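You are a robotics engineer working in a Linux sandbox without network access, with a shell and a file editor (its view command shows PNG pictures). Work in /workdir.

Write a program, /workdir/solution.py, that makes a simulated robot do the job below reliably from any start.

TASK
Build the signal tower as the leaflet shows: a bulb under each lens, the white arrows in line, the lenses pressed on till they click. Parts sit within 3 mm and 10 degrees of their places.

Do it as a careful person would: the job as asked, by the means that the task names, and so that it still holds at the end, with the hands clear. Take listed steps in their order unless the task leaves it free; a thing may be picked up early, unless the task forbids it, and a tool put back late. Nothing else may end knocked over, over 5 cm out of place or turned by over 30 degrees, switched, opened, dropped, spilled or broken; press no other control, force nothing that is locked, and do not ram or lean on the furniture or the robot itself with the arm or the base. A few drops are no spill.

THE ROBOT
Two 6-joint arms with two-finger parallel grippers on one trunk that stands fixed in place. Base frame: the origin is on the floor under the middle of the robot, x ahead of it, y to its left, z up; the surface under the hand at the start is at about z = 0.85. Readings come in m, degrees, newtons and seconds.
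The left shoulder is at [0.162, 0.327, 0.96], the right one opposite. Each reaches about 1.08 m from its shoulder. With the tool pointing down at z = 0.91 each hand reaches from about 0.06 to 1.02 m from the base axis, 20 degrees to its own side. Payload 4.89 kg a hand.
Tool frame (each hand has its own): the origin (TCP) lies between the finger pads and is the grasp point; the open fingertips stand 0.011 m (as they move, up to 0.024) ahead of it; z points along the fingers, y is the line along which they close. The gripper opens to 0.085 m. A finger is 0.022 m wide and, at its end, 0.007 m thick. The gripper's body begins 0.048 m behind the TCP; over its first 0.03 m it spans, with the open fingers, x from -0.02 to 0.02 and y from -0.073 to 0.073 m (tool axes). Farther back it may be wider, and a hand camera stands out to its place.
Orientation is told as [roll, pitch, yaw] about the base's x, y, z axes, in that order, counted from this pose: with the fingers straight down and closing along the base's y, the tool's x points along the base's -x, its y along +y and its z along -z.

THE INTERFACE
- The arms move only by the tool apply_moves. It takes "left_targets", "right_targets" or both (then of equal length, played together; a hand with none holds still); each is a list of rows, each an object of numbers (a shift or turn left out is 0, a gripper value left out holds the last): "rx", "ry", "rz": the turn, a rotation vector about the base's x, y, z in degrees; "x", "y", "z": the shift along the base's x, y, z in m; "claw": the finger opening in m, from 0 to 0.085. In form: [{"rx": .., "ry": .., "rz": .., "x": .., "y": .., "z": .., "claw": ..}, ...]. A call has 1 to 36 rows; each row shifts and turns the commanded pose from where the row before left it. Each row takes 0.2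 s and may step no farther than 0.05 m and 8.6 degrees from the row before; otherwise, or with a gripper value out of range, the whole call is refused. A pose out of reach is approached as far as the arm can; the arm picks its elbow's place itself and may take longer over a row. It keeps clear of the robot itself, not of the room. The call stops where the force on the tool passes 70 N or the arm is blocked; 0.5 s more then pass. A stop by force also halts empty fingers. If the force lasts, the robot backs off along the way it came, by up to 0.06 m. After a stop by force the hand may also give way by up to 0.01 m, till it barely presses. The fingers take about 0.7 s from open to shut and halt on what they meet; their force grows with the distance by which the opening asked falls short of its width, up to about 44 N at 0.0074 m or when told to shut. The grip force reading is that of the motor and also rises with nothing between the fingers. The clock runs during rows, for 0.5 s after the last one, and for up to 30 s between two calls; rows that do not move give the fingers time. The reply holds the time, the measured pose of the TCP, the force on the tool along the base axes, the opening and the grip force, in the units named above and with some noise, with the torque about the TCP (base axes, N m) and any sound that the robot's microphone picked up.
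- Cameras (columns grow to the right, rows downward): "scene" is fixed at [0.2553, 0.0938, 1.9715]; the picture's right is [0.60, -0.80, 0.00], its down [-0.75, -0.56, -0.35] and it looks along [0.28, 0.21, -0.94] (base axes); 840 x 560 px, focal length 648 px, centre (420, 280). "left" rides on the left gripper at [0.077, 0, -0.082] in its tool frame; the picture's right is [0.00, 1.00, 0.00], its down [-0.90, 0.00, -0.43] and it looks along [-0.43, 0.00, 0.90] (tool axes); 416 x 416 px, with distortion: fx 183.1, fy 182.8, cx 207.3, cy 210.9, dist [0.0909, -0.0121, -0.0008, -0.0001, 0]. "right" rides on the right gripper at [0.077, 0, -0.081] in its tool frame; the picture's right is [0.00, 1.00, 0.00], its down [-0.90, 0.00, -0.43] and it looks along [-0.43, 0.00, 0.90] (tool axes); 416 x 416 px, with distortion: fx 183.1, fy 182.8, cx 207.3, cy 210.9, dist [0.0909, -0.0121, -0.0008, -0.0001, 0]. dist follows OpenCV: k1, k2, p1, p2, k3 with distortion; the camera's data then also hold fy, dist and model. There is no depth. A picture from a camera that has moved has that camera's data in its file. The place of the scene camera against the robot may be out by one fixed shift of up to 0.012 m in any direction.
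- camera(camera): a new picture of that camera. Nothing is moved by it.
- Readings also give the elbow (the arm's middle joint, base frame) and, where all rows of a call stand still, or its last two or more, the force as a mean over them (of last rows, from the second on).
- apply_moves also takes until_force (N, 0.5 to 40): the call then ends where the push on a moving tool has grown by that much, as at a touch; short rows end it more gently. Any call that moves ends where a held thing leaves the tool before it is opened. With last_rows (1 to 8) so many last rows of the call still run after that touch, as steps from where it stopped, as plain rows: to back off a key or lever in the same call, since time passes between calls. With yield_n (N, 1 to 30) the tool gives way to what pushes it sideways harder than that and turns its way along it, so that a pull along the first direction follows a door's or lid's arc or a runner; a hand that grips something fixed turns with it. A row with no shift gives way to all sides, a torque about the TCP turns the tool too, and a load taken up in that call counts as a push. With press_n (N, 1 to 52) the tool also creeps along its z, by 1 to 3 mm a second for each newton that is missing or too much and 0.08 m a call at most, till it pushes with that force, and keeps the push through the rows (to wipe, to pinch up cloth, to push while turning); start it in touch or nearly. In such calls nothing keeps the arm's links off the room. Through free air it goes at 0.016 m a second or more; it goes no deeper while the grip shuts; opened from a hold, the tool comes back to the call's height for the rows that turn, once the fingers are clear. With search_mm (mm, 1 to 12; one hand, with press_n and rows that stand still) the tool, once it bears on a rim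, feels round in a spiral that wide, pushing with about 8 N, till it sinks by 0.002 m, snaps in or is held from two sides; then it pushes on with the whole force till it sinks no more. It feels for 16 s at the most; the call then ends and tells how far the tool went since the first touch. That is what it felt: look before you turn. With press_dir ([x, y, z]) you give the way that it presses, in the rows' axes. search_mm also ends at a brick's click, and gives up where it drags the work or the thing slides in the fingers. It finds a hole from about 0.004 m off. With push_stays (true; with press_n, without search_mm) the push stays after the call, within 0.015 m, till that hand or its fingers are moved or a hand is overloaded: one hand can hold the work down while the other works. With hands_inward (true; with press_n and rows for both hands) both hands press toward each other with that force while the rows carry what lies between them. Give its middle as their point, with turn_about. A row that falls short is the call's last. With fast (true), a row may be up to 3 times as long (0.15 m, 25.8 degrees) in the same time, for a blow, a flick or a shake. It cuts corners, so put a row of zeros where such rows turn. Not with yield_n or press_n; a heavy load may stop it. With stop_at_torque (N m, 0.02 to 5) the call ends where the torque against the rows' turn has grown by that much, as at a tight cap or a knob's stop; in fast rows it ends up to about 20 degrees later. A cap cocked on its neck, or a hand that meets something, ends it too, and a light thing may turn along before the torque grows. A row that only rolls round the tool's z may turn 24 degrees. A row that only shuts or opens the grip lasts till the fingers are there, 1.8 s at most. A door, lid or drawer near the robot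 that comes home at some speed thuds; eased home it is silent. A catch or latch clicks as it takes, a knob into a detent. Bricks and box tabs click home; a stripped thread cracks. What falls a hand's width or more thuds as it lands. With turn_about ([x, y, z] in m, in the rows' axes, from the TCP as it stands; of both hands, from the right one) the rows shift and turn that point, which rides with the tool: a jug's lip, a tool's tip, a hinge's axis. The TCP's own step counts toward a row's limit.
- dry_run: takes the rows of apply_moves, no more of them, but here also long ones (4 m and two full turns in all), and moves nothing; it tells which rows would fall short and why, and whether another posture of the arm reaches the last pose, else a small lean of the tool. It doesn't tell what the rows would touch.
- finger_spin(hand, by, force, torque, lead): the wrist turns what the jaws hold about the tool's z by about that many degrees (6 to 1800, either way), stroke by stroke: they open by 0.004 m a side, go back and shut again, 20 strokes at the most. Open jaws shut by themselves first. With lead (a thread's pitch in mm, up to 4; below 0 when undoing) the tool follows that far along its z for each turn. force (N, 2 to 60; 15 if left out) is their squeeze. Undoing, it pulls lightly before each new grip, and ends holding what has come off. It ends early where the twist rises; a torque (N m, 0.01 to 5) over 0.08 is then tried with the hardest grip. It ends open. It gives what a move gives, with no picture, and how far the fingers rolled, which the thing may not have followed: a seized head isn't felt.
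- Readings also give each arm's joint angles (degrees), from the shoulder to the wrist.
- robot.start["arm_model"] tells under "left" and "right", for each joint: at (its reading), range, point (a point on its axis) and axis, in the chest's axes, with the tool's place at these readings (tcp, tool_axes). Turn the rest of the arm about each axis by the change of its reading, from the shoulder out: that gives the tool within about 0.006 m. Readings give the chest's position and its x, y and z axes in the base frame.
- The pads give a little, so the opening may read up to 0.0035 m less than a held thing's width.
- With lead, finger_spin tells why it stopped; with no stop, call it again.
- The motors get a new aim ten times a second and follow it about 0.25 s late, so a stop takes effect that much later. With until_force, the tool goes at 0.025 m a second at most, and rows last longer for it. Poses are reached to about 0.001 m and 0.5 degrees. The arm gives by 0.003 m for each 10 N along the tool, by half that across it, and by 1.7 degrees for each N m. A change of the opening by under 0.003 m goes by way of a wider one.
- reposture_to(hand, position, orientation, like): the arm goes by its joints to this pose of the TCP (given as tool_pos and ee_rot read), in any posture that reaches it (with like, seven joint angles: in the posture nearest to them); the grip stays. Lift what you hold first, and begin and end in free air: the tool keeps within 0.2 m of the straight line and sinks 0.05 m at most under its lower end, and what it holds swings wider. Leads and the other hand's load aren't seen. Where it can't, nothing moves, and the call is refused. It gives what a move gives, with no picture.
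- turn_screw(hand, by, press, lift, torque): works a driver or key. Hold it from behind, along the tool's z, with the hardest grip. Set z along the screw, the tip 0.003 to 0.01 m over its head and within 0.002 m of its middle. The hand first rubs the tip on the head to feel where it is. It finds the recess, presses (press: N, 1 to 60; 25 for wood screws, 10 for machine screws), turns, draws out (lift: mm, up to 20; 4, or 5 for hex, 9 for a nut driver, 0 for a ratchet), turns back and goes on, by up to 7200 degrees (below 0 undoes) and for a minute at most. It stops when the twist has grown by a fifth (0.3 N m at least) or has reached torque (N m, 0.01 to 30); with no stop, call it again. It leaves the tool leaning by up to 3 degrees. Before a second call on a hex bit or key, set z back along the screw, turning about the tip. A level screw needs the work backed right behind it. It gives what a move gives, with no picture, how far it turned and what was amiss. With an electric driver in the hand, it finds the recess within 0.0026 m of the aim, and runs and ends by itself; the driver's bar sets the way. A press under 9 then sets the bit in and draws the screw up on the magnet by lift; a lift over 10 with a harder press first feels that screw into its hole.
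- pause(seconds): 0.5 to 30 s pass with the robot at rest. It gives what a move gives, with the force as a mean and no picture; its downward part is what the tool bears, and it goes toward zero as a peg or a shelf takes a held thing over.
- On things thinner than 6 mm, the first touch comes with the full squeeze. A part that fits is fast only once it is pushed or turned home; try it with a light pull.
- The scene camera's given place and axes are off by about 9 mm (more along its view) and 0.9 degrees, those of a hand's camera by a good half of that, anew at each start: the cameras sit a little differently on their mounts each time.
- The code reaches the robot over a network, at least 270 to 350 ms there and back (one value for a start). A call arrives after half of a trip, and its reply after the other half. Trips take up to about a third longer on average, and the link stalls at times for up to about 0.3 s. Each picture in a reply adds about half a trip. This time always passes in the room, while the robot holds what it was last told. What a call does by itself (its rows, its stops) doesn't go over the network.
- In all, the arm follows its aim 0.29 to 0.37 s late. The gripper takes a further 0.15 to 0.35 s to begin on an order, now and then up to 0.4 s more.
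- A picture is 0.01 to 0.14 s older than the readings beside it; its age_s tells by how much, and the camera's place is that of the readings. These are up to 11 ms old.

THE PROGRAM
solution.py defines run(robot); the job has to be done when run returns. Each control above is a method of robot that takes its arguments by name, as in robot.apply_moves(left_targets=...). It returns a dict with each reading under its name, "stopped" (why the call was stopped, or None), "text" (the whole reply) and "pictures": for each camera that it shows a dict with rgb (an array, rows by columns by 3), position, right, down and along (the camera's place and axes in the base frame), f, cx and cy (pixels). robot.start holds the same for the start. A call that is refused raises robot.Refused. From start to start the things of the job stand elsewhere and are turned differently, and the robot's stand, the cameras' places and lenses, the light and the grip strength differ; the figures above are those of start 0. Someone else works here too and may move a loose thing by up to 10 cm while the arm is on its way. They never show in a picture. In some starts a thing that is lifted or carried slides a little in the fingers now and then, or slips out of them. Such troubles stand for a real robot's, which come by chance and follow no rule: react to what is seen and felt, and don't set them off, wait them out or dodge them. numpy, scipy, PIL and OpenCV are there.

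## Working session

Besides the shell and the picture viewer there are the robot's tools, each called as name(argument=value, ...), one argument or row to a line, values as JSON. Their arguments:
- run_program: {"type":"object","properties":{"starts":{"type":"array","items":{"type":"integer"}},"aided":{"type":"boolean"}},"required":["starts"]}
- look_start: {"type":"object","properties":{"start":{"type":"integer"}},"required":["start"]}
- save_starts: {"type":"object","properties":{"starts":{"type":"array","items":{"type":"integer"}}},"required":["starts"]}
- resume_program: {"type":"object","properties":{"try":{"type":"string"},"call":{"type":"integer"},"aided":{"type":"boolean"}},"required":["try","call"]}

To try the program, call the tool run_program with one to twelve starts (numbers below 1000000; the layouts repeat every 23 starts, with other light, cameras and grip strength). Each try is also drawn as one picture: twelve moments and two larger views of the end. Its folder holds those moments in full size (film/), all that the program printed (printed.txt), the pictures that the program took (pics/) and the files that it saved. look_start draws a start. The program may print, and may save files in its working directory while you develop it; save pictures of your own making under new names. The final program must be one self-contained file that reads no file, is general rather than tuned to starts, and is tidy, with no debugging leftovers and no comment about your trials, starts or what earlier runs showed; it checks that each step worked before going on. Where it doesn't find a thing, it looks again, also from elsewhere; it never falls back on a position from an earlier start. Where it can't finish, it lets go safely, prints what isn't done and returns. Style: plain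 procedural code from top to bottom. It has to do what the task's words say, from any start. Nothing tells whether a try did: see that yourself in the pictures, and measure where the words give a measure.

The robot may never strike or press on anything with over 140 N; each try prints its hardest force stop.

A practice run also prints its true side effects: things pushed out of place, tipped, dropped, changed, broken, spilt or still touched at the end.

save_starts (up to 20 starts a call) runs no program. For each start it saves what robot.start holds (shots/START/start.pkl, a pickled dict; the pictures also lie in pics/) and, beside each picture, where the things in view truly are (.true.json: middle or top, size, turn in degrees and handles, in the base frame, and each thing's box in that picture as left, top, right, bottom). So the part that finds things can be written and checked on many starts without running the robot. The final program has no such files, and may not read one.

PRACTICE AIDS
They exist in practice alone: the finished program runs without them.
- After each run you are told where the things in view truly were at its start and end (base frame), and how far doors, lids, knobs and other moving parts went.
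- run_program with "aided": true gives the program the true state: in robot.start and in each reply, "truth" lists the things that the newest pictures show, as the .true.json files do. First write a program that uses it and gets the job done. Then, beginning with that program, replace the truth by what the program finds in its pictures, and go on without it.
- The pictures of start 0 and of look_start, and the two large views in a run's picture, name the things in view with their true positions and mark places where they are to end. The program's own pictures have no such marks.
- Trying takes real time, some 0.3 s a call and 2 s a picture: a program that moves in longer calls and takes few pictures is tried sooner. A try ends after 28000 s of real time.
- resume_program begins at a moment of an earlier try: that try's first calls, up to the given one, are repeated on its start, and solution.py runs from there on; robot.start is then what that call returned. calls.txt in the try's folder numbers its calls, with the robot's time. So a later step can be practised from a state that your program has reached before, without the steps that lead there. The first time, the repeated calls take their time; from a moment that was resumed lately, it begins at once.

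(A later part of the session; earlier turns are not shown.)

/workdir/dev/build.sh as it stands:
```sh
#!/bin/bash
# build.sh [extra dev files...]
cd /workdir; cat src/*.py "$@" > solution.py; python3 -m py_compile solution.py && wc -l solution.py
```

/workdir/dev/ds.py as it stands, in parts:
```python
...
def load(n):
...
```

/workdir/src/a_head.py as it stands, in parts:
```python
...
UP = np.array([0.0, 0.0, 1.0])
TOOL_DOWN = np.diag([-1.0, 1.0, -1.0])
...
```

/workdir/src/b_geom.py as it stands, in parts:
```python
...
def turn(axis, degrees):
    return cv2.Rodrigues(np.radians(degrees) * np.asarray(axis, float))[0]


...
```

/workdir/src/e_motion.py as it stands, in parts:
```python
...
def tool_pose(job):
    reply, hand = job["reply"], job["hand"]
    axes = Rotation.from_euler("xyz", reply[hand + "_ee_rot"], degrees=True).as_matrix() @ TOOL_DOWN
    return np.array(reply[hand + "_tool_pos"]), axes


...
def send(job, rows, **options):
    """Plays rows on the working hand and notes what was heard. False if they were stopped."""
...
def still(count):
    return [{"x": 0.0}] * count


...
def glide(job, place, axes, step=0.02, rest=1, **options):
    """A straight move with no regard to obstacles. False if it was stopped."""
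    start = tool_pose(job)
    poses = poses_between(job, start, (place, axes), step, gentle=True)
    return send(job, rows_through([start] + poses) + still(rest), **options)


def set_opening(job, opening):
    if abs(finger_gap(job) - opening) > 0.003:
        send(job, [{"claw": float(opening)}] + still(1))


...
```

```bash
cd /workdir && cut -c1-230 runs/008_start10/trace.txt | grep -v '^ *pic' | awk '/examine red/{f=1} f' | head -70
```

```text
examine red(380.6 124.3 871.2 t180 a57 s0.70) -> [4 views] red(381.4 124.6 873.2 t0 a-43 s0.72) ERR[-0.6, -1.4, 2.2] t180 a-3 @390s cpu1.8
  identify red [2 views] [0.381, 0.124, 0.871] 0.0160 -> red(381.4 124.5 873.2 t0 a37 s0.73)  ERR[-0.6, -1.5, 2.2] t180 a-3 @374s cpu0.3
  identify red [3 views] [0.381, 0.124, 0.871] 0.0160 -> red(381.5 124.6 873.2 t0 a36 s0.73)  ERR[-0.5, -1.4, 2.2] t180 a-3 @379s cpu0.5
  identify red [4 views] [0.381, 0.124, 0.871] 0.0160 -> red(381.4 124.6 873.2 t0 a37 s0.72)  ERR[-0.6, -1.4, 2.2] t180 a-3 @390s cpu0.7
plan_move red(381.4 124.6 873.2 t0 a-43 s0.72) -> [grip(0.0 0.0 11.9 lean-0.0 spin-105 w0.075 c0) red(502.4 218.2 883.7 t0 a-179)]  @390s cpu1.8
set_down red(502.4 218.2 883.7 t0 a-179) -> True  @436s cpu0.1
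  measure_load  -> None grip(3.2 0.5 11.3 lean-0.7 spin-105 w0.075 c0)red(503.0 213.5 945.5 t1 a-179) ERR[0.0, -1.5, 2.5] t180 a-140 @423s cpu0.0
  lower red(502.4 218.2 883.7 t0 a-179) 0.0060 -> 0.0021  @430s cpu0.0
    #156 {'until_force': 4} stopped in row 7 (left hand):  pos[0.5018, 0.2218, 0.8971] F[0.1, 0.2, 0.4] gap0.0493 heard=None
use_hand left -> None  @436s cpu0.0
examine red(502.4 218.2 883.7 t0 a-179) -> [4 views] red(502.2 218.3 885.1 t1 a-25 s0.69) ERR[0.2, -1.7, 2.1] t180 a-139 @462s cpu2.2
  identify red [2 views] [0.502, 0.218, 0.884] 0.0160 -> red(502.2 218.2 885.1 t1 a37 s0.70)  ERR[0.2, -1.8, 2.1] t180 a-139 @445s cpu0.4
  identify red [3 views] [0.502, 0.218, 0.884] 0.0160 -> red(502.1 218.3 885.1 t1 a36 s0.69)  ERR[0.1, -1.7, 2.1] t180 a-139 @450s cpu0.7
  identify red [4 views] [0.502, 0.218, 0.884] 0.0160 -> red(502.2 218.3 885.1 t1 a37 s0.69)  ERR[0.2, -1.7, 2.1] t180 a-139 @462s cpu0.9
plan_move red(502.2 218.3 885.1 t1 a-25 s0.69) -> [grip(0.0 0.0 11.9 lean-0.0 spin-105 w0.075 c0) red(502.4 218.2 883.7 t0 a-179)]  @462s cpu1.9
set_down red(502.4 218.2 883.7 t0 a-179) -> True  @504s cpu0.1
  measure_load  -> None grip(2.3 0.5 12.3 lean-1.3 spin-105 w0.075 c0)red(503.6 216.7 944.5 t1 a-179) ERR[-0.4, -1.3, 2.5] t179 a67 @492s cpu0.0
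  lower red(502.4 218.2 883.7 t0 a-179) 0.0060 -> 0.0017  @498s cpu0.0
    #179 {'until_force': 4} stopped in row 7 (left hand):  pos[0.5021, 0.2207, 0.8976] F[0.9, -0.3, 0.2] gap0.0495 heard=None
use_hand left -> None  @504s cpu0.0
examine red(502.4 218.2 883.7 t0 a-179) -> [4 views] red(502.3 217.4 885.1 t0 a-25 s0.69) ERR[-0.7, -1.6, 2.1] t180 a67 @530s cpu1.9
  identify red [2 views] [0.502, 0.218, 0.884] 0.0160 -> red(502.3 217.4 885.1 t0 a36 s0.70)  ERR[-0.7, -1.6, 2.1] t180 a67 @513s cpu0.4
  identify red [3 views] [0.502, 0.218, 0.884] 0.0160 -> red(502.2 217.4 885.1 t0 a36 s0.70)  ERR[-0.8, -1.6, 2.1] t180 a67 @518s cpu0.6
  identify red [4 views] [0.502, 0.218, 0.884] 0.0160 -> red(502.3 217.4 885.1 t0 a36 s0.69)  ERR[-0.7, -1.6, 2.1] t180 a67 @530s cpu0.7
plan_move red(502.3 217.4 885.1 t0 a-25 s0.69) -> [grip(0.0 0.0 11.9 lean-0.0 spin-105 w0.075 c0) red(502.4 218.2 883.7 t0 a-179)]  @530s cpu1.6
set_down red(502.4 218.2 883.7 t0 a-179) -> True  @572s cpu0.1
  measure_load  -> None grip(2.8 0.4 12.1 lean-1.0 spin-105 w0.075 c0)red(502.6 214.3 944.5 t1 a-179) ERR[-0.4, -0.7, 2.5] t179 a-88 @560s cpu0.0
  lower red(502.4 218.2 883.7 t0 a-179) 0.0060 -> 0.0015  @567s cpu0.0
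    #202 {'until_force': 4} stopped in row 9 (left hand):  pos[0.5024, 0.221, 0.8972] F[0.7, -0.6, 0.9] gap0.0502 heard=None
use_hand left -> None  @572s cpu0.0
examine red(502.4 218.2 883.7 t0 a-179) -> [4 views] red(502.4 217.5 885.0 t0 a-25 s0.69) ERR[-0.6, -1.5, 2.0] t180 a-87 @598s cpu1.8
  identify red [2 views] [0.502, 0.218, 0.884] 0.0160 -> red(502.3 217.4 885.1 t0 a38 s0.69)  ERR[-0.7, -1.6, 2.1] t180 a-87 @582s cpu0.4
  identify red [3 views] [0.502, 0.218, 0.884] 0.0160 -> red(502.3 217.4 885.0 t0 a36 s0.69)  ERR[-0.7, -1.6, 2.0] t180 a-87 @587s cpu0.5
  identify red [4 views] [0.502, 0.218, 0.884] 0.0160 -> red(502.4 217.5 885.0 t0 a38 s0.69)  ERR[-0.6, -1.5, 2.0] t180 a-87 @598s cpu0.7
plan_move red(502.4 217.5 885.0 t0 a-25 s0.69) -> [grip(0.0 0.0 11.9 lean-0.0 spin-105 w0.075 c0) red(502.4 218.2 883.7 t0 a-179)]  @598s cpu1.6
set_down red(502.4 218.2 883.7 t0 a-179) -> True  @641s cpu0.1
  measure_load  -> None grip(3.1 0.7 12.5 lean-1.1 spin-105 w0.075 c0)red(502.0 214.2 944.7 t1 a-180) ERR[0.0, -0.8, 1.7] t180 a118 @628s cpu0.0
  lower red(502.4 218.2 883.7 t0 a-179) 0.0060 -> 0.0016  @635s cpu0.0
    #225 {'until_force': 4} stopped in row 9 (left hand):  pos[0.5027, 0.222, 0.8977] F[0.1, 0.3, 0.9] gap0.0499 heard=None
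use_hand left -> None  @641s cpu0.0
examine red(502.4 218.2 883.7 t0 a-179) -> [4 views] red(502.9 217.9 885.1 t0 a-25 s0.69) ERR[-0.1, -2.1, 2.1] t180 a118 @666s cpu1.9
  identify red [2 views] [0.502, 0.218, 0.884] 0.0160 -> red(502.8 217.8 885.2 t0 a37 s0.70)  ERR[-0.2, -2.2, 2.2] t180 a118 @650s cpu0.4
  identify red [3 views] [0.502, 0.218, 0.884] 0.0160 -> red(502.9 217.9 885.1 t0 a36 s0.70)  ERR[-0.1, -2.1, 2.1] t180 a118 @655s cpu0.6
  identify red [4 views] [0.502, 0.218, 0.884] 0.0160 -> red(502.9 217.9 885.1 t0 a37 s0.69)  ERR[-0.1, -2.1, 2.1] t180 a118 @666s cpu0.7
plan_move red(502.9 217.9 885.1 t0 a-25 s0.69) -> [grip(0.0 0.0 11.9 lean-0.0 spin-105 w0.075 c0) red(502.4 218.2 883.7 t0 a-179)]  @666s cpu1.6
set_down red(502.4 218.2 883.7 t0 a-179) -> True  @708s cpu0.1
  measure_load  -> None grip(1.8 0.5 11.2 lean-1.1 spin-105 w0.075 c0)red(502.8 215.2 942.6 t1 a-179) ERR[-0.2, -0.8, 2.6] t180 a-37 @696s cpu0.0
  lower red(502.4 218.2 883.7 t0 a-179) 0.0060 -> 0.0019  @702s cpu0.0
    #248 {'until_force': 4} stopped in row 7 (left hand):  pos[0.5032, 0.2215, 0.8967] F[-0.6, -0.2, 0.1] gap0.0497 heard=None
use_hand left -> None  @708s cpu0.0
examine red(502.4 218.2 883.7 t0 a-179) -> [4 views] red(503.1 218.4 885.1 t0 a-25 s0.69) ERR[0.1, -1.6, 2.1] t180 a-37 @734s cpu2.0
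  identify red [2 views] [0.502, 0.218, 0.884] 0.0160 -> red(503.0 218.4 885.1 t0 a37 s0.69)  ERR[-0.0, -1.6, 2.1] t180 a-37 @718s cpu0.4
  identify red [3 views] [0.502, 0.218, 0.884] 0.0160 -> red(503.0 218.4 885.0 t0 a38 s0.69)  ERR[0.0, -1.6, 2.0] t180 a-37 @722s cpu0.6
  identify red [4 views] [0.502, 0.218, 0.884] 0.0160 -> red(503.1 218.4 885.1 t0 a37 s0.69)  ERR[0.1, -1.6, 2.1] t180 a-37 @734s cpu0.8
plan_move red(503.1 218.4 885.1 t0 a-25 s0.69) -> [grip(0.0 0.0 11.9 lean-0.0 spin-105 w0.075 c0) red(502.4 218.2 883.7 t0 a-179)]  @734s cpu1.7
set_down red(502.4 218.2 883.7 t0 a-179) -> True  @777s cpu0.1
  measure_load  -> None grip(3.8 0.5 12.1 lean-0.8 spin-105 w0.075 c0)red(502.9 214.2 944.3 t1 a-180) ERR[-0.1, -0.8, 2.3] t180 a167 @764s cpu0.0
  lower red(502.4 218.2 883.7 t0 a-179) 0.0060 -> 0.0015  @771s cpu0.0
    #271 {'until_force': 4} stopped in row 9 (left hand):  pos[0.502, 0.2215, 0.8972] F[-1.0, -0.7, 0.2] gap0.0487 heard=None
use_hand left -> None  @777s cpu0.0
examine red(502.4 218.2 883.7 t0 a-179) -> [4 views] red(502.8 216.9 885.1 t0 a-25 s0.69) ERR[-0.2, -1.1, 2.1] t180 a168 @803s cpu2.0
  identify red [2 views] [0.502, 0.218, 0.884] 0.0160 -> red(502.8 216.8 885.1 t0 a37 s0.70)  ERR[-0.2, -1.2, 2.1] t180 a168 @787s cpu0.4
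  identify red [3 views] [0.502, 0.218, 0.884] 0.0160 -> red(502.7 216.8 885.2 t0 a37 s0.69)  ERR[-0.3, -1.2, 2.2] t180 a168 @792s cpu0.6
  identify red [4 views] [0.502, 0.218, 0.884] 0.0160 -> red(502.8 216.9 885.1 t0 a37 s0.69)  ERR[-0.2, -1.1, 2.1] t180 a168 @803s cpu0.8
plan_move red(502.8 216.9 885.1 t0 a-25 s0.69) -> [grip(0.0 0.0 11.9 lean-0.0 spin-105 w0.075 c0) red(502.4 218.2 883.7 t0 a-179)]  @803s cpu1.8
set_down red(502.4 218.2 883.7 t0 a-179) -> True  @846s cpu0.1
  measure_load  -> None grip(2.2 0.5 12.5 lean-1.2 spin-105 w0.075 c0)red(502.7 217.4 941.9 t1 a-179) ERR[-0.3, -1.6, 1.9] t179 a13 @833s cpu0.0
  lower red(502.4 218.2 883.7 t0 a-179) 0.0060 -> 0.0011  @840s cpu0.0
    #294 {'until_force': 4} stopped in row 7 (left hand):  pos[0.5026, 0.2202, 0.8972] F[-0.7, -0.2, 1.1] gap0.049 heard=None
use_hand left -> None  @846s cpu0.0
```

```bash
cd /workdir && for n in 0 3 10 17; do echo == $n; grep -E 'heard=(snap|pop|thud|[a-z])|recover|REFUS|-> (False|None )' runs/008_start$n/trace.txt | grep -vE 'use_hand|identify|measure_load|note_parts' | cut -c1-200 | head -20; done; python3 - <<'E'
import pickle
L=pickle.load(open('runs/008_start0/log.pkl','rb'))['log']
for i in (103,146): print(L[i-1][2]['text'][:1500]); print()
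E
```

```text
== 0
    #61 {'until_force': 4} stopped in row 17 (left hand): pos[0.5306, 0.3699, 0.9723] F[-0.6, -1.4, -1.4] gap0.0498 heard=snap
    #103 {'until_force': 4} stopped in row 16 (left hand): pos[0.5289, 0.3707, 1.012] F[0.8, 0.2, 0.3] gap0.0496 heard=snap, pop
    #145 {'until_force': 4} stopped in row 18 (left hand): pos[0.5296, 0.3697, 1.0449] F[-0.2, -0.3, 0.3] gap0.0494 heard=snap
  #146 {'press_n': 15}  pos[0.5295, 0.3697, 1.0446] F[-0.8, 1.6, 16.1] gap0.0494 heard=pop, snap
== 3
    #79 {'until_force': 4} stopped in row 17 (left hand): pos[0.5297, 0.3697, 0.971] F[-1.8, 2.5, -1.2] gap0.0498 heard=snap
  #122 {'press_n': 15}  pos[0.5295, 0.3698, 1.0045] F[-0.3, 1.7, 15.8] gap0.0491 heard=snap, pop
    #198 {'until_force': 4} stopped in row 16 (left hand): pos[0.53, 0.3693, 1.0492] F[0.0, 0.1, 0.4] gap0.0495 heard=snap
== 10
  #62 {'press_n': 15}  pos[0.5295, 0.4202, 0.9699] F[-6.7, -3.0, 15.7] gap0.0487 heard=snap
    #106 {'until_force': 4} stopped in row 15 (left hand): pos[0.5303, 0.4195, 1.0113] F[0.2, 0.3, -1.4] gap0.0498 heard=snap, pop
== 17
pick_up bulb(507.6 259.9 865.1 t0 a37 s0.83) [2 views] grip(0.0 0.0 23.2 lean-0.0 spin-105 w0.041 c0) #27 -> False bulb(507.6 259.9 865.1 t0 a37 s0.83) ERR[7.6, -61.1, 0.1] t0 a86 @63s cpu0.1
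    #86 {'until_force': 4} stopped in row 17 (left hand): pos[0.6285, 0.3702, 0.9721] F[-0.4, -0.5, -0.6] gap0.0497 heard=snap
    #128 {'until_force': 4} stopped in row 15 (left hand): pos[0.6326, 0.3693, 1.0121] F[-0.4, -0.4, -0.9] gap0.0495 heard=snap, pop
check_step  -> False  @414s cpu0.2
    #219 {'until_force': 4} stopped in row 13 (left hand): pos[0.6301, 0.3703, 1.0525] F[0.8, -1.2, 0.8] gap0.0497 heard=snap
  #220 {'press_n': 15}  pos[0.6296, 0.3703, 1.0515] F[-1.9, 0.7, 14.0] gap0.0497 heard=pop
time: 271.1
left_tool_pos: [0.5289, 0.3707, 1.012]
left_ee_rot: [-0.1, 0.2, 0.4]
left_contact_force: [0.8, 0.2, 0.3]
left_wrist_torque: [0.05, -0.03, -0.02]
left_finger_gap: 0.0496
left_grasp_force: 43.5
left_joint angles: [-10.5, -2.2, 0.0, 111.6, 109.1, 90.0, -10.1]
left_elbow: [0.0449, 0.4086, 1.3833]
right_tool_pos: [0.38, -0.5494, 1.219]
right_ee_rot: [0.1, -0.1, -0.1]
right_contact_force: [-0.3, 0.0, -0.4]
right_wrist_torque: [-0.02, -0.03, -0.03]
right_finger_gap: 0.0848
right_grasp_force: 0.1
right_joint angles: [-45.0, -22.0, 0.0, 96.2, 74.2, 89.9, -44.9]
right_elbow: [-0.0473, -0.3034, 1.3562]
left joints allow a turn about the tool's z of: [160.0, -180.0]
chest position: [-0.0, 0.0001, 0.9599]
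chest axes: [[1.0, 0.0, 0.0], [0.0, 1.0, 0.0], [0.0, 0.0, 1.0]]
heard: snap, pop
stopped in row 16 (left hand): the force on the tool changed by as much as was asked; the commanded pose now lies on the row's line, as far along as the tool got

time: 386.6
left_tool_pos: [0.5295, 0.3697, 1.0446]
left_ee_rot: [0.1, 0.4, 0.7]
left_contact_force: [-0.8, 1.6, 16.1]
left_mean force: [-0.73, 1.45, 13.71]
left_wrist_torque: [-0.02, -0.07, -0.02]
left_finger_gap: 0.0494
left_grasp_force: 43.7
left_joint angles: [-10.3, -3.4, 0.0, 107.7, 104.0, 90.2, -9.6]
left_elbow: [0.0363, 0.41, 1.384]
right_tool_pos: [0.3797, -0.5495, 1.2191]
right_ee_rot: [0.1, -0.1, -0.1]
right_contact_force: [0.8, 0.2, -0.1]
right_mean force: [0.13, 0.13, 0.01]
right_wrist_torque: [-0.01, 0.03, 0.0]
right_finger_gap: 0.0848
right_grasp_force: 0.1
right_joint angles: [-45.0, -22.0, 0.0, 96.2, 74.2, 89.9, -44.9]
right_elbow: [-0.0473, -0.3034, 1.3562]
left joints allow a turn about the tool's z of: [160.0, -180.0]
chest position: [-0.0003, -0.0, 0.9599]
chest axes: [[1.0, 0.0, 0.0003], [0.0, 1.0, 0.0001], [-0.0003, -0.0001, 1.0]]
heard: pop, snap
```

View /workdir/runs/008_start0/film.png

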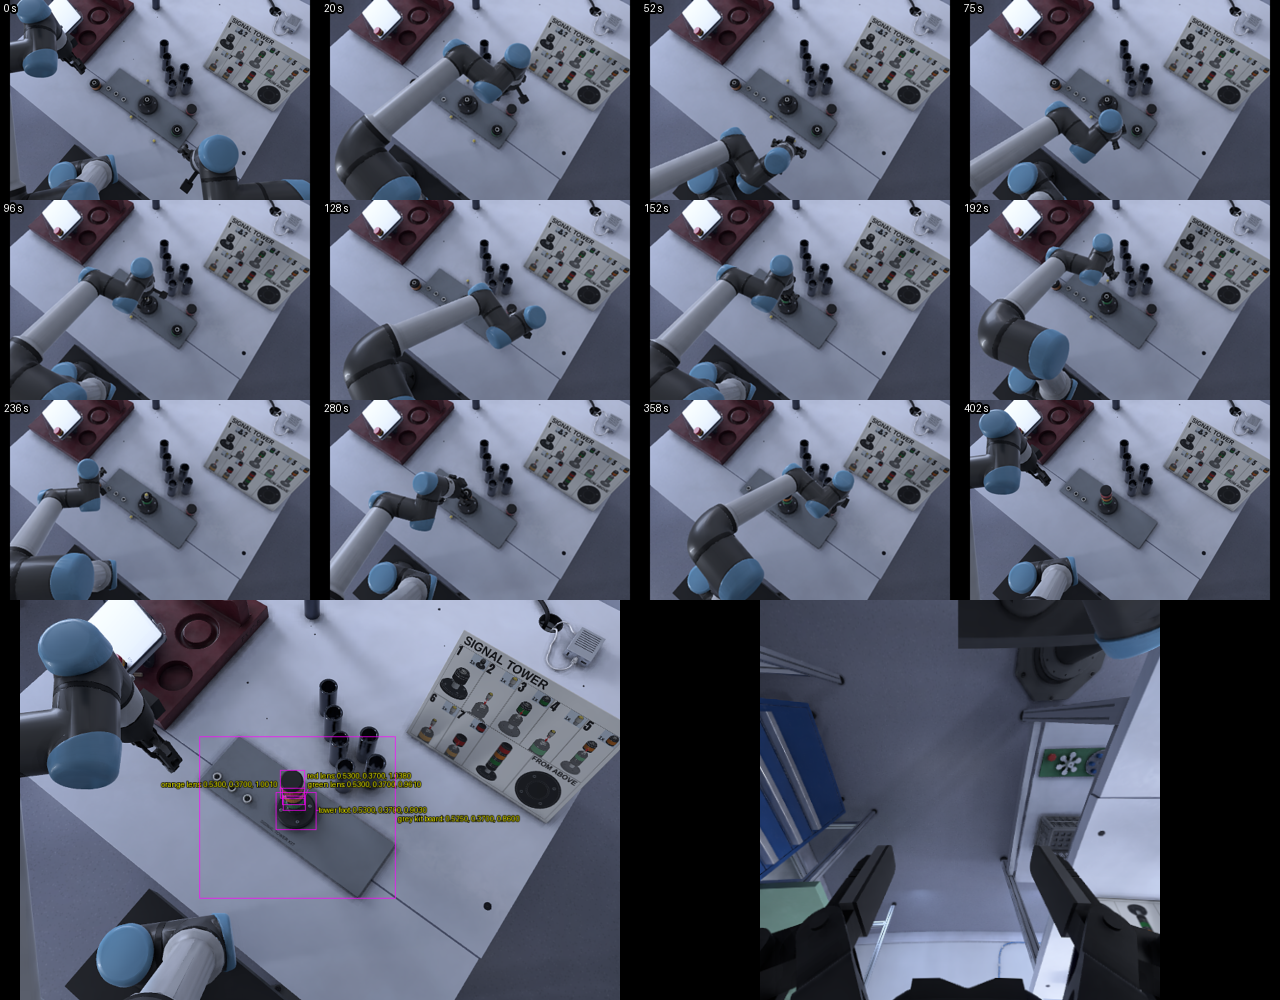

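```bash
cd /workdir && tail -3 runs/008_start0/calls.txt; sed -n '100,105p' runs/008_start0/calls.txt; cat > dev/e4.py <<'E'


def pr(job,tag):
    r=job['reply']; print(tag,r['left_tool_pos'],r.get('left_mean force'),r['left_wrist_torque'],r.get('heard'),(r['stopped'] or '')[:20])
def apart(job,x,y,zs):
    for k,z in enumerate(zs):
        set_opening(job,0.075); glide(job,np.array([x,y,z+0.07]),TOOL_DOWN); glide(job,np.array([x,y,z]),TOOL_DOWN,step=0.008)
        send(job,[{'claw':0.0}]+still(3)); pr(job,'shut')
        for i in range(14):
            send(job,[{'z':0.001}]+still(3)); pr(job,' up')
            if job['reply']['left_tool_pos'][2]>z+0.004: break
        job['heard']=''
        glide(job,np.array([x,y,z+0.07]),TOOL_DOWN,step=0.008); print('lifted',job['heard'],[(t['name'][:3],t['centre'][2]) for t in job['robot'].camera(camera='scene')['truth'] if 'lens' in t['name']])
        glide(job,np.array([x-0.15,y-0.1+0.1*k,z+0.07]),TOOL_DOWN); glide(job,np.array([x-0.15,y-0.1+0.1*k,0.882]),TOOL_DOWN,step=0.005,until_force=4)
        set_opening(job,0.075); glide(job,np.array([x-0.15,y-0.1+0.1*k,z+0.07]),TOOL_DOWN)
def run(robot):
    job=dict(robot=robot,reply=robot.start,hand='left',heard='',arm={'left':{'base': np.array([0.06, 0.42, 0.96]), 'length': 0.817, 'wrist': 0.1, 'offset': -0.134, 'tool': 0.242}})
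    job['reply']=robot.pause(seconds=0.5)
    apart(job,0.5295,0.3705,(1.049,1.011,0.971))
E
dev/build.sh dev/e4.py
```

```text
151 396.9 s apply_moves
152 397.2 s camera
153 401.7 s apply_moves
100 264.6 s apply_moves
101 264.9 s camera
102 267.1 s apply_moves
103 271.1 s apply_moves
104 273.7 s apply_moves
105 275.9 s apply_moves
1365 solution.py
```

resume_program(
  try="008_start0",
  call=153,
  aided=true,
)

```text
start 0: the program ran to its end; ended at 533 s after 49 calls; force stops 0; side effects: none; picture: runs/009_start0/film.png
truly, at the start (base frame, m): bulb middle [0.43, 0.395, 0.865], turned -52.0 degrees; bulb middle [0.631, 0.448, 0.865], turned -59.0 degrees; bulb middle [0.404, 0.235, 0.865], turned -93.0 degrees; green lens middle [0.505, 0.177, 0.886], turned 5.0 degrees; orange lens middle [0.455, 0.651, 0.874], turned -111.0 degrees; red lens middle [0.636, 0.181, 0.871], turned -173.0 degrees; tower foot middle [0.53, 0.37, 0.903], turned -90.0 degrees; emergency stop button middle [0.538, 0.936, 0.995], slid to 0.0 (shut 0.0, open 0.005); grey kit board middle [0.525, 0.37, 0.86], turned -90.0 degrees; loose back film margin middle [0.674, 0.901, 1.019], turned to -0.0 degrees (shut -100.0, open 100.0)
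truly, at the end (base frame, m): bulb middle [0.379, 0.27, 0.905], turned 91.0 degrees; bulb middle [0.38, 0.37, 0.865], turned 84.0 degrees; bulb middle [0.529, 0.371, 0.952], turned 51.0 degrees; green lens middle [0.381, 0.471, 0.874], turned -90.0 degrees; orange lens middle [0.379, 0.27, 0.874], turned -90.0 degrees; red lens middle [0.379, 0.27, 0.911], turned -90.0 degrees; tower foot middle [0.529, 0.37, 0.903], turned -90.0 degrees; grey kit board middle [0.525, 0.37, 0.86], turned -90.0 degrees; black cylinder middle [0.66, 0.317, 0.909], turned 21.0 degrees; black cylinder middle [0.71, 0.37, 0.909], turned -16.0 degrees; black cylinder middle [0.759, 0.424, 0.909], turned -53.0 degrees; black cylinder middle [0.712, 0.264, 0.909], turned 58.0 degrees; black cylinder middle [0.762, 0.319, 0.909], turned 95.0 degrees
truly, parts that move: emergency stop button slides from 0 (shut) to 5 (open) mm: 0 at the start, 0 to 0 on the way, 0 at the end; loose back film margin turns from -100 (shut) to 100 (open) degrees: -0 at the start, -0 to -0 on the way, -0 at the end; loose front film margin turns from -100 (shut) to 100 (open) degrees: 0.1 at the start, 0.1 to 0.1 on the way, 0.1 at the end
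shut [0.5306, 0.3708, 1.0499] [-0.11, -0.04, 0.03] [0.03, -0.01, -0.02] None 
 up [0.5306, 0.3708, 1.0499] [0.08, 0.05, 0.18] [0.02, 0.03, 0.03] None 
 up [0.5308, 0.3706, 1.051] [0.16, -0.17, 0.4] [0.0, -0.01, 0.0] None 
 up [0.5307, 0.3708, 1.0518] [-0.07, -0.11, -0.79] [0.02, 0.02, 0.03] None 
 up [0.5308, 0.3707, 1.053] [0.1, 0.03, -0.96] [-0.04, 0.02, 0.01] None 
 up [0.5302, 0.3703, 1.0541] [-0.17, -0.11, -0.96] [-0.04, -0.02, 0.03] None 
lifted   [('gre', 0.961), ('ora', 1.07), ('red', 1.108)]
shut [0.5292, 0.3711, 1.0112] [-0.06, -0.29, 0.23] [-0.03, 0.0, 0.01] None 
 up [0.5293, 0.3708, 1.0123] [0.09, -0.37, 0.07] [0.02, 0.02, 0.0] None 
 up [0.5294, 0.3709, 1.0133] [0.25, -0.01, -0.02] [-0.02, 0.01, 0.0] None 
 up [0.5291, 0.371, 1.0142] [0.05, 0.22, 0.0] [0.01, -0.01, 0.01] None 
 up [0.5291, 0.3709, 1.0153] [0.17, 0.1, 0.16] [0.01, -0.06, -0.02] None 
lifted   [('gre', 0.961), ('ora', 0.874), ('red', 0.911)]
shut [0.5303, 0.3708, 0.9696] [1.18, -1.92, 0.16] [0.03, 0.03, -0.02] None 
 up [0.5304, 0.3708, 0.9696] [0.58, -0.59, -2.26] [-0.03, 0.01, 0.01] None 
 up [0.5303, 0.3708, 0.9696] [-0.31, -0.4, -3.21] [0.01, 0.0, 0.04] None 
 up [0.5299, 0.3715, 0.9697] [0.19, -0.69, -8.12] [-0.01, 0.02, 0.0] None 
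 up [0.5305, 0.3713, 0.9704] [-0.16, -0.18, -9.6] [0.01, -0.03, -0.02] None 
 up [0.5306, 0.3713, 0.9714] [0.07, -0.1, -9.33] [-0.01, -0.02, -0.01] None 
 up [0.5307, 0.3714, 0.9723] [-0.33, -0.23, -9.73] [-0.07, -0.02, -0.03] None 
 up [0.5304, 0.3712, 0.9738] [0.2, 0.03, -9.87] [-0.01, -0.03, -0.01] None 
 up [0.5304, 0.3712, 0.9748] [0.01, -0.12, -9.89] [0.01, 0.01, 0.01] None 
 up [0.5303, 0.3713, 0.9766] [0.03, -0.03, -9.68] [0.02, -0.02, 0.01] None 
lifted  pop [('gre', 1.036), ('ora', 0.874), ('red', 0.911)]
```

```bash
cd /workdir
python3 - <<'E'
t=open('dev/e4.py').read()
t=t.replace("    apart(job,0.5295,0.3705,(1.049,1.011,0.971))\n","""    pr(job,'begin')
    def T(): print('   ',[(t['name'][:3],t['centre'],t['yaw'],t['tilt']) for t in robot.camera(camera='left')['truth'] if t['name'][:3] in('gre','ora')])
    for rep in range(2):
        p,R=tool_pose(job); glide(job,np.r_[0.5295,0.3705,1.021],R,step=0.002)
        for i in range(26):
            send(job,[{'z':-0.0005}]+still(3)); pr(job,' dn')
            if job['reply'].get('heard'): T()
            if job['reply']['left_mean force'][2]>12: break
        T()
        for i in range(12):
            send(job,[{'z':0.00125}]+still(3)); pr(job,' up')
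            if job['reply'].get('heard') or i==7: T()
""")
open('dev/e5.py','w').write(t)
E
dev/build.sh dev/e5.py
```

```text
1376 solution.py
```

resume_program(
  try="008_start0",
  call=102,
  aided=true,
)

```text
start 0: the program ran to its end; ended at 414 s after 84 calls; force stops 0; side effects: tower orange is still touched; picture: runs/010_start0/film.png
truly, at the start (base frame, m): bulb middle [0.43, 0.395, 0.865], turned -52.0 degrees; bulb middle [0.631, 0.448, 0.865], turned -59.0 degrees; bulb middle [0.404, 0.235, 0.865], turned -93.0 degrees; green lens middle [0.505, 0.177, 0.886], turned 5.0 degrees; orange lens middle [0.455, 0.651, 0.874], turned -111.0 degrees; red lens middle [0.636, 0.181, 0.871], turned -173.0 degrees; tower foot middle [0.53, 0.37, 0.903], turned -90.0 degrees; emergency stop button middle [0.538, 0.936, 0.995], slid to 0.0 (shut 0.0, open 0.005); grey kit board middle [0.525, 0.37, 0.86], turned -90.0 degrees; loose back film margin middle [0.674, 0.901, 1.019], turned to -0.0 degrees (shut -100.0, open 100.0)
truly, at the end (base frame, m): bulb middle [0.43, 0.395, 0.865], turned -52.0 degrees; green lens middle [0.531, 0.37, 0.972], turned -90.0 degrees; orange lens middle [0.531, 0.37, 1.012], turned -89.0 degrees; red lens middle [0.636, 0.181, 0.871], turned -173.0 degrees; tower foot middle [0.531, 0.37, 0.903], turned -90.0 degrees; grey kit board middle [0.525, 0.37, 0.86], turned -90.0 degrees; black cylinder middle [0.66, 0.317, 0.909], turned 21.0 degrees; black cylinder middle [0.71, 0.37, 0.909], turned -16.0 degrees; black cylinder middle [0.712, 0.264, 0.909], turned 58.0 degrees; black cylinder middle [0.759, 0.424, 0.909], turned -53.0 degrees; black cylinder middle [0.762, 0.319,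 0.909], turned 95.0 degrees; black cylinder middle [0.813, 0.478, 0.909], turned -90.0 degrees
truly, parts that move: emergency stop button slides from 0 (shut) to 5 (open) mm: 0 at the start, 0 to 0 on the way, 0 at the end; loose back film margin turns from -100 (shut) to 100 (open) degrees: -0 at the start, -0 to -0 on the way, -0 at the end; loose front film margin turns from -100 (shut) to 100 (open) degrees: 0.1 at the start, 0.1 to 0.1 on the way, 0.1 at the end
3, -0.02] None 
 dn [0.5289, 0.3703, 1.0168] [-0.01, 0.0, -0.86] [0.01, -0.02, -0.02] None 
 dn [0.5289, 0.3703, 1.0168] [-0.09, -0.07, -1.06] [0.04, 0.01, -0.02] None 
 dn [0.5289, 0.3702, 1.0165] [-0.1, -0.1, -0.66] [0.02, -0.01, 0.01] None 
 dn [0.5288, 0.37, 1.0153] [0.31, -0.12, -0.6] [0.01, -0.01, 0.0] None 
 dn [0.5288, 0.37, 1.0153] [-0.26, 0.22, -0.58] [0.01, 0.01, 0.01] None 
 dn [0.5292, 0.3697, 1.0147] [0.03, 0.32, -0.95] [0.01, 0.01, -0.02] None 
 dn [0.5293, 0.3696, 1.0141] [-0.11, 0.17, -0.82] [-0.01, -0.02, 0.01] None 
 dn [0.5292, 0.3696, 1.013] [0.14, 0.31, -0.52] [-0.03, -0.02, 0.0] None 
 dn [0.5291, 0.3696, 1.013] [-0.17, -0.06, -0.43] [0.03, 0.02, 0.0] None 
 dn [0.5292, 0.3696, 1.013] [-0.12, 0.24, -0.87] [0.0, 0.01, -0.01] None 
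 dn [0.5291, 0.3696, 1.0128] [-0.2, 0.17, 2.01] [0.04, 0.01, 0.0] None 
 dn [0.5291, 0.3696, 1.0128] [-0.1, 0.21, 2.23] [0.01, 0.02, 0.0] None 
 dn [0.5291, 0.3696, 1.0127] [-0.11, 0.17, 2.92] [0.02, -0.01, 0.0] None 
 dn [0.5289, 0.3696, 1.0115] [-0.79, -0.02, 2.77] [-0.02, -0.05, 0.01] None 
 dn [0.5289, 0.3696, 1.0115] [-0.63, 0.26, 3.02] [0.03, -0.03, 0.0] None 
 dn [0.5289, 0.3696, 1.0115] [-0.66, -0.11, 5.07] [0.0, -0.01, 0.01] None 
 dn [0.5289, 0.3695, 1.0115] [-0.37, -0.04, 5.21] [-0.02, -0.03, 0.03] None 
 dn [0.5289, 0.3695, 1.0115] [-0.79, 0.22, 7.31] [-0.02, 0.01, 0.01] None 
    [('gre', [0.531, 0.37, 0.961], -90.0, 0), ('ora', [0.531, 0.37, 1.001], -89.0, 0), ('gre', [0.525, 0.37, 0.86], -90.0, 0)]
 up [0.5289, 0.3695, 1.0115] [-0.47, 0.24, 5.23] [0.02, 0.0, -0.03] None 
 up [0.5289, 0.3695, 1.0115] [-0.22, 0.34, 2.57] [0.02, -0.04, 0.0] None 
 up [0.529, 0.3695, 1.0115] [0.21, 0.01, 0.39] [0.04, -0.02, 0.0] None 
 up [0.5288, 0.3695, 1.0128] [-0.09, 0.21, 0.21] [-0.02, 0.0, 0.0] None 
 up [0.529, 0.3698, 1.014] [0.04, -0.03, -0.69] [0.0, -0.03, 0.0] None 
 up [0.5288, 0.3696, 1.0157] [0.13, -0.05, -0.77] [0.01, 0.0, 0.02] None 
 up [0.5291, 0.3694, 1.0165] [-0.1, -0.09, -0.93] [0.0, 0.01, 0.0] None 
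 up [0.5289, 0.3696, 1.0182] [0.0, -0.03, -0.67] [0.05, -0.01, 0.0] None 
    [('gre', [0.531, 0.37, 0.967], -90.0, 0), ('ora', [0.531, 0.37, 1.008], -89.0, 0), ('gre', [0.525, 0.37, 0.86], -90.0, 0)]
 up [0.5288, 0.3695, 1.0195] [-0.26, -0.19, -0.79] [0.02, -0.01, 0.02] None 
 up [0.5282, 0.3703, 1.0202] [-0.01, 0.17, -0.86] [-0.01, -0.01, 0.0] None 
 up [0.529, 0.3693, 1.022] [0.16, -0.16, -0.93] [0.0, 0.02, 0.01] None 
 up [0.5291, 0.3697, 1.0227] [0.07, 0.01, -0.57] [-0.02, 0.04, -0.03] None
```

```bash
cd /workdir && head -46 runs/010_start0/printed.txt | cut -c1-150
```

```text
begin [0.5271, 0.3701, 1.0252] [-0.05, 0.05, -0.31] [-0.01, 0.03, 0.03] None 
 dn [0.5298, 0.37, 1.0203] [-0.02, 0.14, -0.37] [0.01, 0.01, 0.04] None 
 dn [0.5298, 0.37, 1.0202] [-0.14, 0.02, -0.37] [0.01, 0.0, -0.01] None 
 dn [0.5298, 0.3703, 1.019] [-0.09, 0.06, -0.5] [-0.02, -0.01, -0.03] None 
 dn [0.5298, 0.3703, 1.019] [0.11, 0.15, -0.32] [0.03, 0.03, 0.0] None 
 dn [0.5297, 0.3702, 1.018] [-0.11, 0.2, -0.46] [-0.01, 0.0, -0.01] None 
 dn [0.5297, 0.3702, 1.018] [-0.11, 0.04, -0.26] [0.02, 0.03, 0.03] None 
 dn [0.5297, 0.3702, 1.018] [0.16, 0.15, -0.28] [0.0, -0.02, -0.04] None 
 dn [0.5296, 0.3702, 1.0167] [-0.16, 0.18, -0.55] [-0.01, -0.02, -0.04] None 
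 dn [0.5296, 0.3702, 1.0167] [-0.11, 0.27, -0.39] [0.0, -0.03, 0.01] None 
 dn [0.5296, 0.3705, 1.0158] [-0.11, 0.06, -0.75] [0.02, 0.02, 0.0] None 
 dn [0.5296, 0.3705, 1.0158] [-0.02, -0.04, -0.03] [0.01, 0.0, -0.01] None 
 dn [0.5292, 0.3702, 1.0148] [-1.28, -0.11, -0.35] [0.02, 0.04, -0.01] None 
 dn [0.5292, 0.3702, 1.0148] [-1.67, -0.6, -0.35] [-0.05, 0.03, 0.04] None 
 dn [0.5292, 0.3702, 1.0148] [-1.61, -0.64, -0.15] [0.0, 0.02, 0.03] None 
 dn [0.5291, 0.3702, 1.0138] [-1.15, -0.48, -0.14] [0.0, 0.01, 0.01] None 
 dn [0.5291, 0.3702, 1.0138] [-0.95, -0.13, -0.4] [0.0, 0.07, -0.02] None 
 dn [0.5294, 0.3706, 1.0129] [-2.12, -1.04, 0.31] [-0.03, 0.04, -0.02] None 
 dn [0.5294, 0.3706, 1.0129] [-2.24, -1.09, 0.51] [0.0, 0.05, 0.01] None 
 dn [0.5294, 0.3706, 1.0129] [-1.85, -0.93, 0.57] [-0.01, 0.04, -0.04] None 
 dn [0.5299, 0.3698, 1.0129] [-2.17, 0.62, 2.34] [0.0, 0.09, -0.01] None 
 dn [0.5296, 0.3699, 1.0118] [-1.94, 0.45, 2.92] [0.07, 0.03, 0.02] snap, pop 
    [('gre', [0.531, 0.37, 0.961], -90.0, 0), ('ora', [0.531, 0.37, 1.001], -89.0, 0), ('gre', [0.525, 0.37, 0.86], -90.0, 0)]
 dn [0.5297, 0.3698, 1.0117] [-1.52, 0.12, 2.97] [-0.01, 0.02, -0.01] None 
 dn [0.53, 0.37, 1.0118] [-2.92, -0.91, 5.32] [0.0, 0.03, 0.01] None 
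 dn [0.5298, 0.3702, 1.0117] [-0.27, -1.78, 4.43] [-0.03, -0.06, -0.03] None 
 dn [0.5298, 0.3701, 1.0116] [-1.71, -0.27, 6.87] [0.02, -0.02, 0.0] None 
 dn [0.5297, 0.3701, 1.0116] [-0.84, -1.34, 8.75] [-0.02, 0.04, 0.01] None 
    [('gre', [0.532, 0.37, 0.961], -90.0, 0), ('ora', [0.532, 0.37, 1.001], -89.0, 0), ('gre', [0.525, 0.37, 0.86], -90.0, 0)]
 up [0.5298, 0.3701, 1.0116] [-1.21, 0.06, 7.07] [-0.01, -0.01, -0.01] None 
 up [0.5298, 0.3701, 1.0116] [-0.56, 0.4, 2.83] [0.03, 0.0, 0.0] None 
 up [0.5292, 0.3706, 1.0117] [0.34, -0.23, 0.32] [-0.02, -0.03, -0.01] None 
 up [0.5297, 0.3707, 1.0131] [-1.1, -1.23, -0.54] [-0.07, 0.07, 0.02] None 
 up [0.5295, 0.3706, 1.0139] [-0.63, -0.48, -0.8] [-0.03, 0.06, -0.02] None 
 up [0.5296, 0.3706, 1.015] [-0.9, -0.97, -0.65] [-0.01, 0.01, 0.03] None 
 up [0.5296, 0.3707, 1.0158] [-0.12, 0.12, -0.85] [-0.01, -0.01, 0.02] None 
 up [0.5296, 0.3709, 1.0174] [-0.01, 0.05, -0.7] [-0.02, 0.0, 0.01] None 
    [('gre', [0.531, 0.371, 0.967], -90.0, 0), ('ora', [0.532, 0.371, 1.007], -89.0, 0), ('gre', [0.525, 0.37, 0.86], -90.0, 0)]
 up [0.5297, 0.3708, 1.0193] [-0.03, 0.29, -0.61] [0.01, 0.0, 0.0] None 
 up [0.5301, 0.3711, 1.0195] [-0.07, 0.01, -0.92] [0.0, 0.01, 0.03] None 
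 up [0.5303, 0.3711, 1.0215] [-0.23, -0.04, -0.89] [0.02, 0.04, 0.0] None 
 up [0.5304, 0.371, 1.0221] [-0.17, -0.31, -0.78] [0.0, 0.01, 0.02] None 
 dn [0.5296, 0.3706, 1.0212] [-0.27, -0.05, -0.91] [0.0, 0.03, -0.04] None 
 dn [0.5289, 0.3703, 1.0206] [0.1, 0.08, -0.83] [0.04, 0.0, 0.02] None 
 dn [0.5294, 0.3693, 1.0203] [0.09, -0.3, -0.8] [-0.01, 0.03, 0.03] None 
 dn [0.5295, 0.3692, 1.0187] [-0.05, 0.02, -1.22] [-0.02, 0.01, 0.0] None 
```

```bash
cd /workdir && cat > dev/e6h.py <<'E'


def pr(job,tag):
    r=job['reply']; print(tag,r['left_tool_pos'],r['left_ee_rot'],r.get('left_mean force'),job['heard'].strip(),(r['stopped'] or '')[:10]); job['heard']=''
def T(job,cam='scene'): print('   ',*[(t['name'][:7],*t['centre'],t['yaw'],t['tilt']) for t in job['robot'].camera(camera=cam)['truth'] if 'lens' in t['name'] and abs(t['centre'][1]-.37)<.02 or 'foot' in t['name']])
def press(job,n,rows=8): send(job,still(rows),press_n=n); pr(job,'press%d'%n)
def to(job,z,step=0.001,yaw=0,xy=(0.5292,0.3703),**k): glide(job,np.r_[xy,z],turn(UP,yaw)@TOOL_DOWN,step=step,rest=3,**k); pr(job,'to%.3f'%z)
def mk(robot):
    job=dict(robot=robot,reply=robot.start,hand='left',heard='',arm={'left':{'base': np.array([0.06, 0.42, 0.96]), 'length': 0.817, 'wrist': 0.1, 'offset': -0.134, 'tool': 0.242}})
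    job['reply']=robot.pause(seconds=0.5); return job
def shut(job): send(job,[{'claw':0.0}]+still(3)); pr(job,'shut')
def opn(job): send(job,[{'claw':0.07}]+still(8)); pr(job,'open')
E
cat > dev/e6.py <<'E'
def run(robot):
    job=mk(robot)
    to(job,1.021); to(job,1.008,until_force=4)
    for n in (15,30,45): press(job,n,12)
    to(job,1.017); T(job)
    to(job,1.04,0.003); to(job,1.021,0.003); to(job,1.008,until_force=4)
    for n in (15,30): press(job,n,12)
    to(job,1.017); T(job)
    to(job,1.008,until_force=4); press(job,10); opn(job)
    to(job,0.975,0.004); shut(job)
    for n in (15,30): press(job,n,12)
    to(job,0.980); T(job)
    to(job,0.972,until_force=4); opn(job)
    to(job,1.012,0.004); shut(job); to(job,1.018); T(job)
    to(job,1.008,until_force=4); opn(job)
E
dev/build.sh dev/e6h.py dev/e6.py
```

```text
1373 solution.py
```

resume_program(
  try="008_start0",
  call=102,
  aided=true,
)

```text
start 0: the program ran to its end; ended at 358 s after 32 calls; force stops 0; side effects: none; picture: runs/011_start0/film.png
truly, at the start (base frame, m): bulb middle [0.43, 0.395, 0.865], turned -52.0 degrees; bulb middle [0.631, 0.448, 0.865], turned -59.0 degrees; bulb middle [0.404, 0.235, 0.865], turned -93.0 degrees; green lens middle [0.505, 0.177, 0.886], turned 5.0 degrees; orange lens middle [0.455, 0.651, 0.874], turned -111.0 degrees; red lens middle [0.636, 0.181, 0.871], turned -173.0 degrees; tower foot middle [0.53, 0.37, 0.903], turned -90.0 degrees; emergency stop button middle [0.538, 0.936, 0.995], slid to 0.0 (shut 0.0, open 0.005); grey kit board middle [0.525, 0.37, 0.86], turned -90.0 degrees; loose back film margin middle [0.674, 0.901, 1.019], turned to -0.0 degrees (shut -100.0, open 100.0)
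truly, at the end (base frame, m): bulb middle [0.43, 0.395, 0.865], turned -52.0 degrees; green lens middle [0.531, 0.37, 0.961], turned -90.0 degrees; orange lens middle [0.531, 0.37, 1.001], turned -90.0 degrees; red lens middle [0.636, 0.181, 0.871], turned -173.0 degrees; tower foot middle [0.531, 0.37, 0.903], turned -90.0 degrees; grey kit board middle [0.525, 0.37, 0.86], turned -90.0 degrees; black cylinder middle [0.66, 0.317, 0.909], turned 21.0 degrees; black cylinder middle [0.71, 0.37, 0.909], turned -16.0 degrees; black cylinder middle [0.712, 0.264, 0.909], turned 58.0 degrees; black cylinder middle [0.759, 0.424, 0.909], turned -53.0 degrees; black cylinder middle [0.762, 0.319, 0.909], turned 95.0 degrees; black cylinder middle [0.813, 0.478, 0.909], turned -90.0 degrees
truly, parts that move: emergency stop button slides from 0 (shut) to 5 (open) mm: 0 at the start, 0 to 0 on the way, 0 at the end; loose back film margin turns from -100 (shut) to 100 (open) degrees: -0 at the start, -0 to -0 on the way, -0 at the end
to1.021 [0.5292, 0.3708, 1.0209] [0.2, -0.2, 0.4] [-0.21, -0.24, -0.57]  
to1.008 [0.529, 0.3703, 1.0124] [0.0, 0.1, -0.1] None snap, pop stopped in
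press15 [0.5289, 0.3705, 1.0117] [0.0, -0.1, -0.1] [-2.58, -0.06, 12.88]  
press30 [0.5292, 0.3705, 1.0116] [0.0, -0.2, -0.1] [-4.76, 0.04, 28.44]  
press45 [0.5301, 0.3705, 1.01] [0.1, -1.0, -0.1] [-6.43, -0.88, 42.39]  
to1.017 [0.5302, 0.3707, 1.01] [0.0, -0.4, -0.1] [0.17, -2.94, 26.8]  
    ('green l', 0.532, 0.371, 0.961, -90.0, 0) ('orange ', 0.532, 0.371, 1.001, -90.0, 0) ('tower f', 0.53, 0.37, 0.903, -90.0, 0)
to1.040 [0.528, 0.3712, 1.0277] [-0.3, 1.3, -0.2] [-0.16, -0.11, -1.01]  
to1.021 [0.5283, 0.3688, 1.0207] [0.2, 0.3, 0.2] [-0.02, 0.11, -0.83]  
to1.008 [0.5291, 0.3707, 1.0112] [-0.2, 0.0, 0.2] None  stopped in
press15 [0.5291, 0.3704, 1.01] [0.0, -0.3, 0.2] [-3.5, -0.99, 12.66]  
press30 [0.5294, 0.3704, 1.0099] [0.0, -0.5, 0.2] [-6.21, -0.89, 27.8]  
to1.017 [0.5301, 0.3704, 1.0103] [0.1, -0.3, -0.3] [-2.85, 0.36, 14.1]  
    ('green l', 0.532, 0.371, 0.961, -90.0, 0) ('orange ', 0.532, 0.37, 1.001, -90.0, 0) ('tower f', 0.53, 0.37, 0.903, -90.0, 0)
to1.008 [0.5302, 0.3704, 1.0104] [0.0, -0.2, -0.3] None  stopped in
press10 [0.53, 0.3704, 1.0103] [0.0, -0.4, -0.3] [-2.05, 0.19, 8.28]  
open [0.53, 0.3704, 1.0104] [0.0, -0.4, -0.3] [-0.03, 0.04, 0.19]  
to0.975 [0.5301, 0.3713, 0.9768] [-0.1, -0.2, -0.3] [-0.31, 1.46, 14.11]  
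shut [0.5292, 0.3703, 0.977] [-0.3, 0.0, -0.1] [-3.91, -0.8, 15.1] snap 
press15 [0.5293, 0.3703, 0.977] [-0.3, 0.0, -0.1] [-6.06, -1.4, 15.21]  
press30 [0.5294, 0.3703, 0.977] [-0.2, -0.1, -0.1] [-7.42, -0.58, 28.34]  
to0.980 [0.5294, 0.3703, 0.9771] [-0.2, 0.0, -0.1] [-7.28, -1.19, 22.12]  
    ('green l', 0.531, 0.37, 0.961, -90.0, 0) ('orange ', 0.531, 0.37, 1.001, -90.0, 0) ('tower f', 0.531, 0.37, 0.903, -90.0, 0)
to0.972 [0.5296, 0.3703, 0.9771] [-0.2, 0.0, -0.2] None  stopped in
open [0.5295, 0.3704, 0.9771] [-0.3, -0.1, -0.2] [-0.05, 0.23, 0.0]  
to1.012 [0.53, 0.3704, 1.0114] [0.6, 0.6, 0.3] [-0.29, -0.03, 0.26]  
shut [0.53, 0.3701, 1.0116] [0.6, 0.5, 0.3] [-0.02, -0.47, 0.16]  
to1.018 [0.5294, 0.3708, 1.0172] [-0.2, -0.1, -0.2] [-0.11, -0.09, -0.79] pop 
    ('green l', 0.531, 0.37, 0.967, -90.0, 1) ('orange ', 0.531, 0.371, 1.007, -91.0, 1) ('tower f', 0.531, 0.37, 0.903, -90.0, 0)
to1.008 [0.5288, 0.371, 1.0119] [-0.2, -0.2, 0.3] None  stopped in
open [0.5289, 0.3709, 1.0119] [0.2, 0.1, 0.3] [0.06, -0.2, -0.02]
```

```bash
cd /workdir && cat > dev/e6.py <<'E'
def run(robot):
    job=mk(robot)
    to(job,1.021); to(job,1.0145); opn(job); T(job,'left')
    to(job,1.06,0.008); send(job,[{'claw':0.008}]+still(3))
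    to(job,1.053,0.003)
    for i in range(22):
        send(job,[{'z':-0.0007}]+still(3)); pr(job,'dn')
        if job['reply']['left_mean force'][2]>25: break
    send(job,[{'z':0.002}]*12); pr(job,'up'); opn(job)
    to(job,1.012,0.004); shut(job)
    for i in range(8):
        send(job,[{'z':0.0007}]+still(3)); pr(job,'up')
    T(job)
    to(job,1.008,until_force=4); opn(job)
E
dev/build.sh dev/e6h.py dev/e6.py
```

```text
1372 solution.py
```

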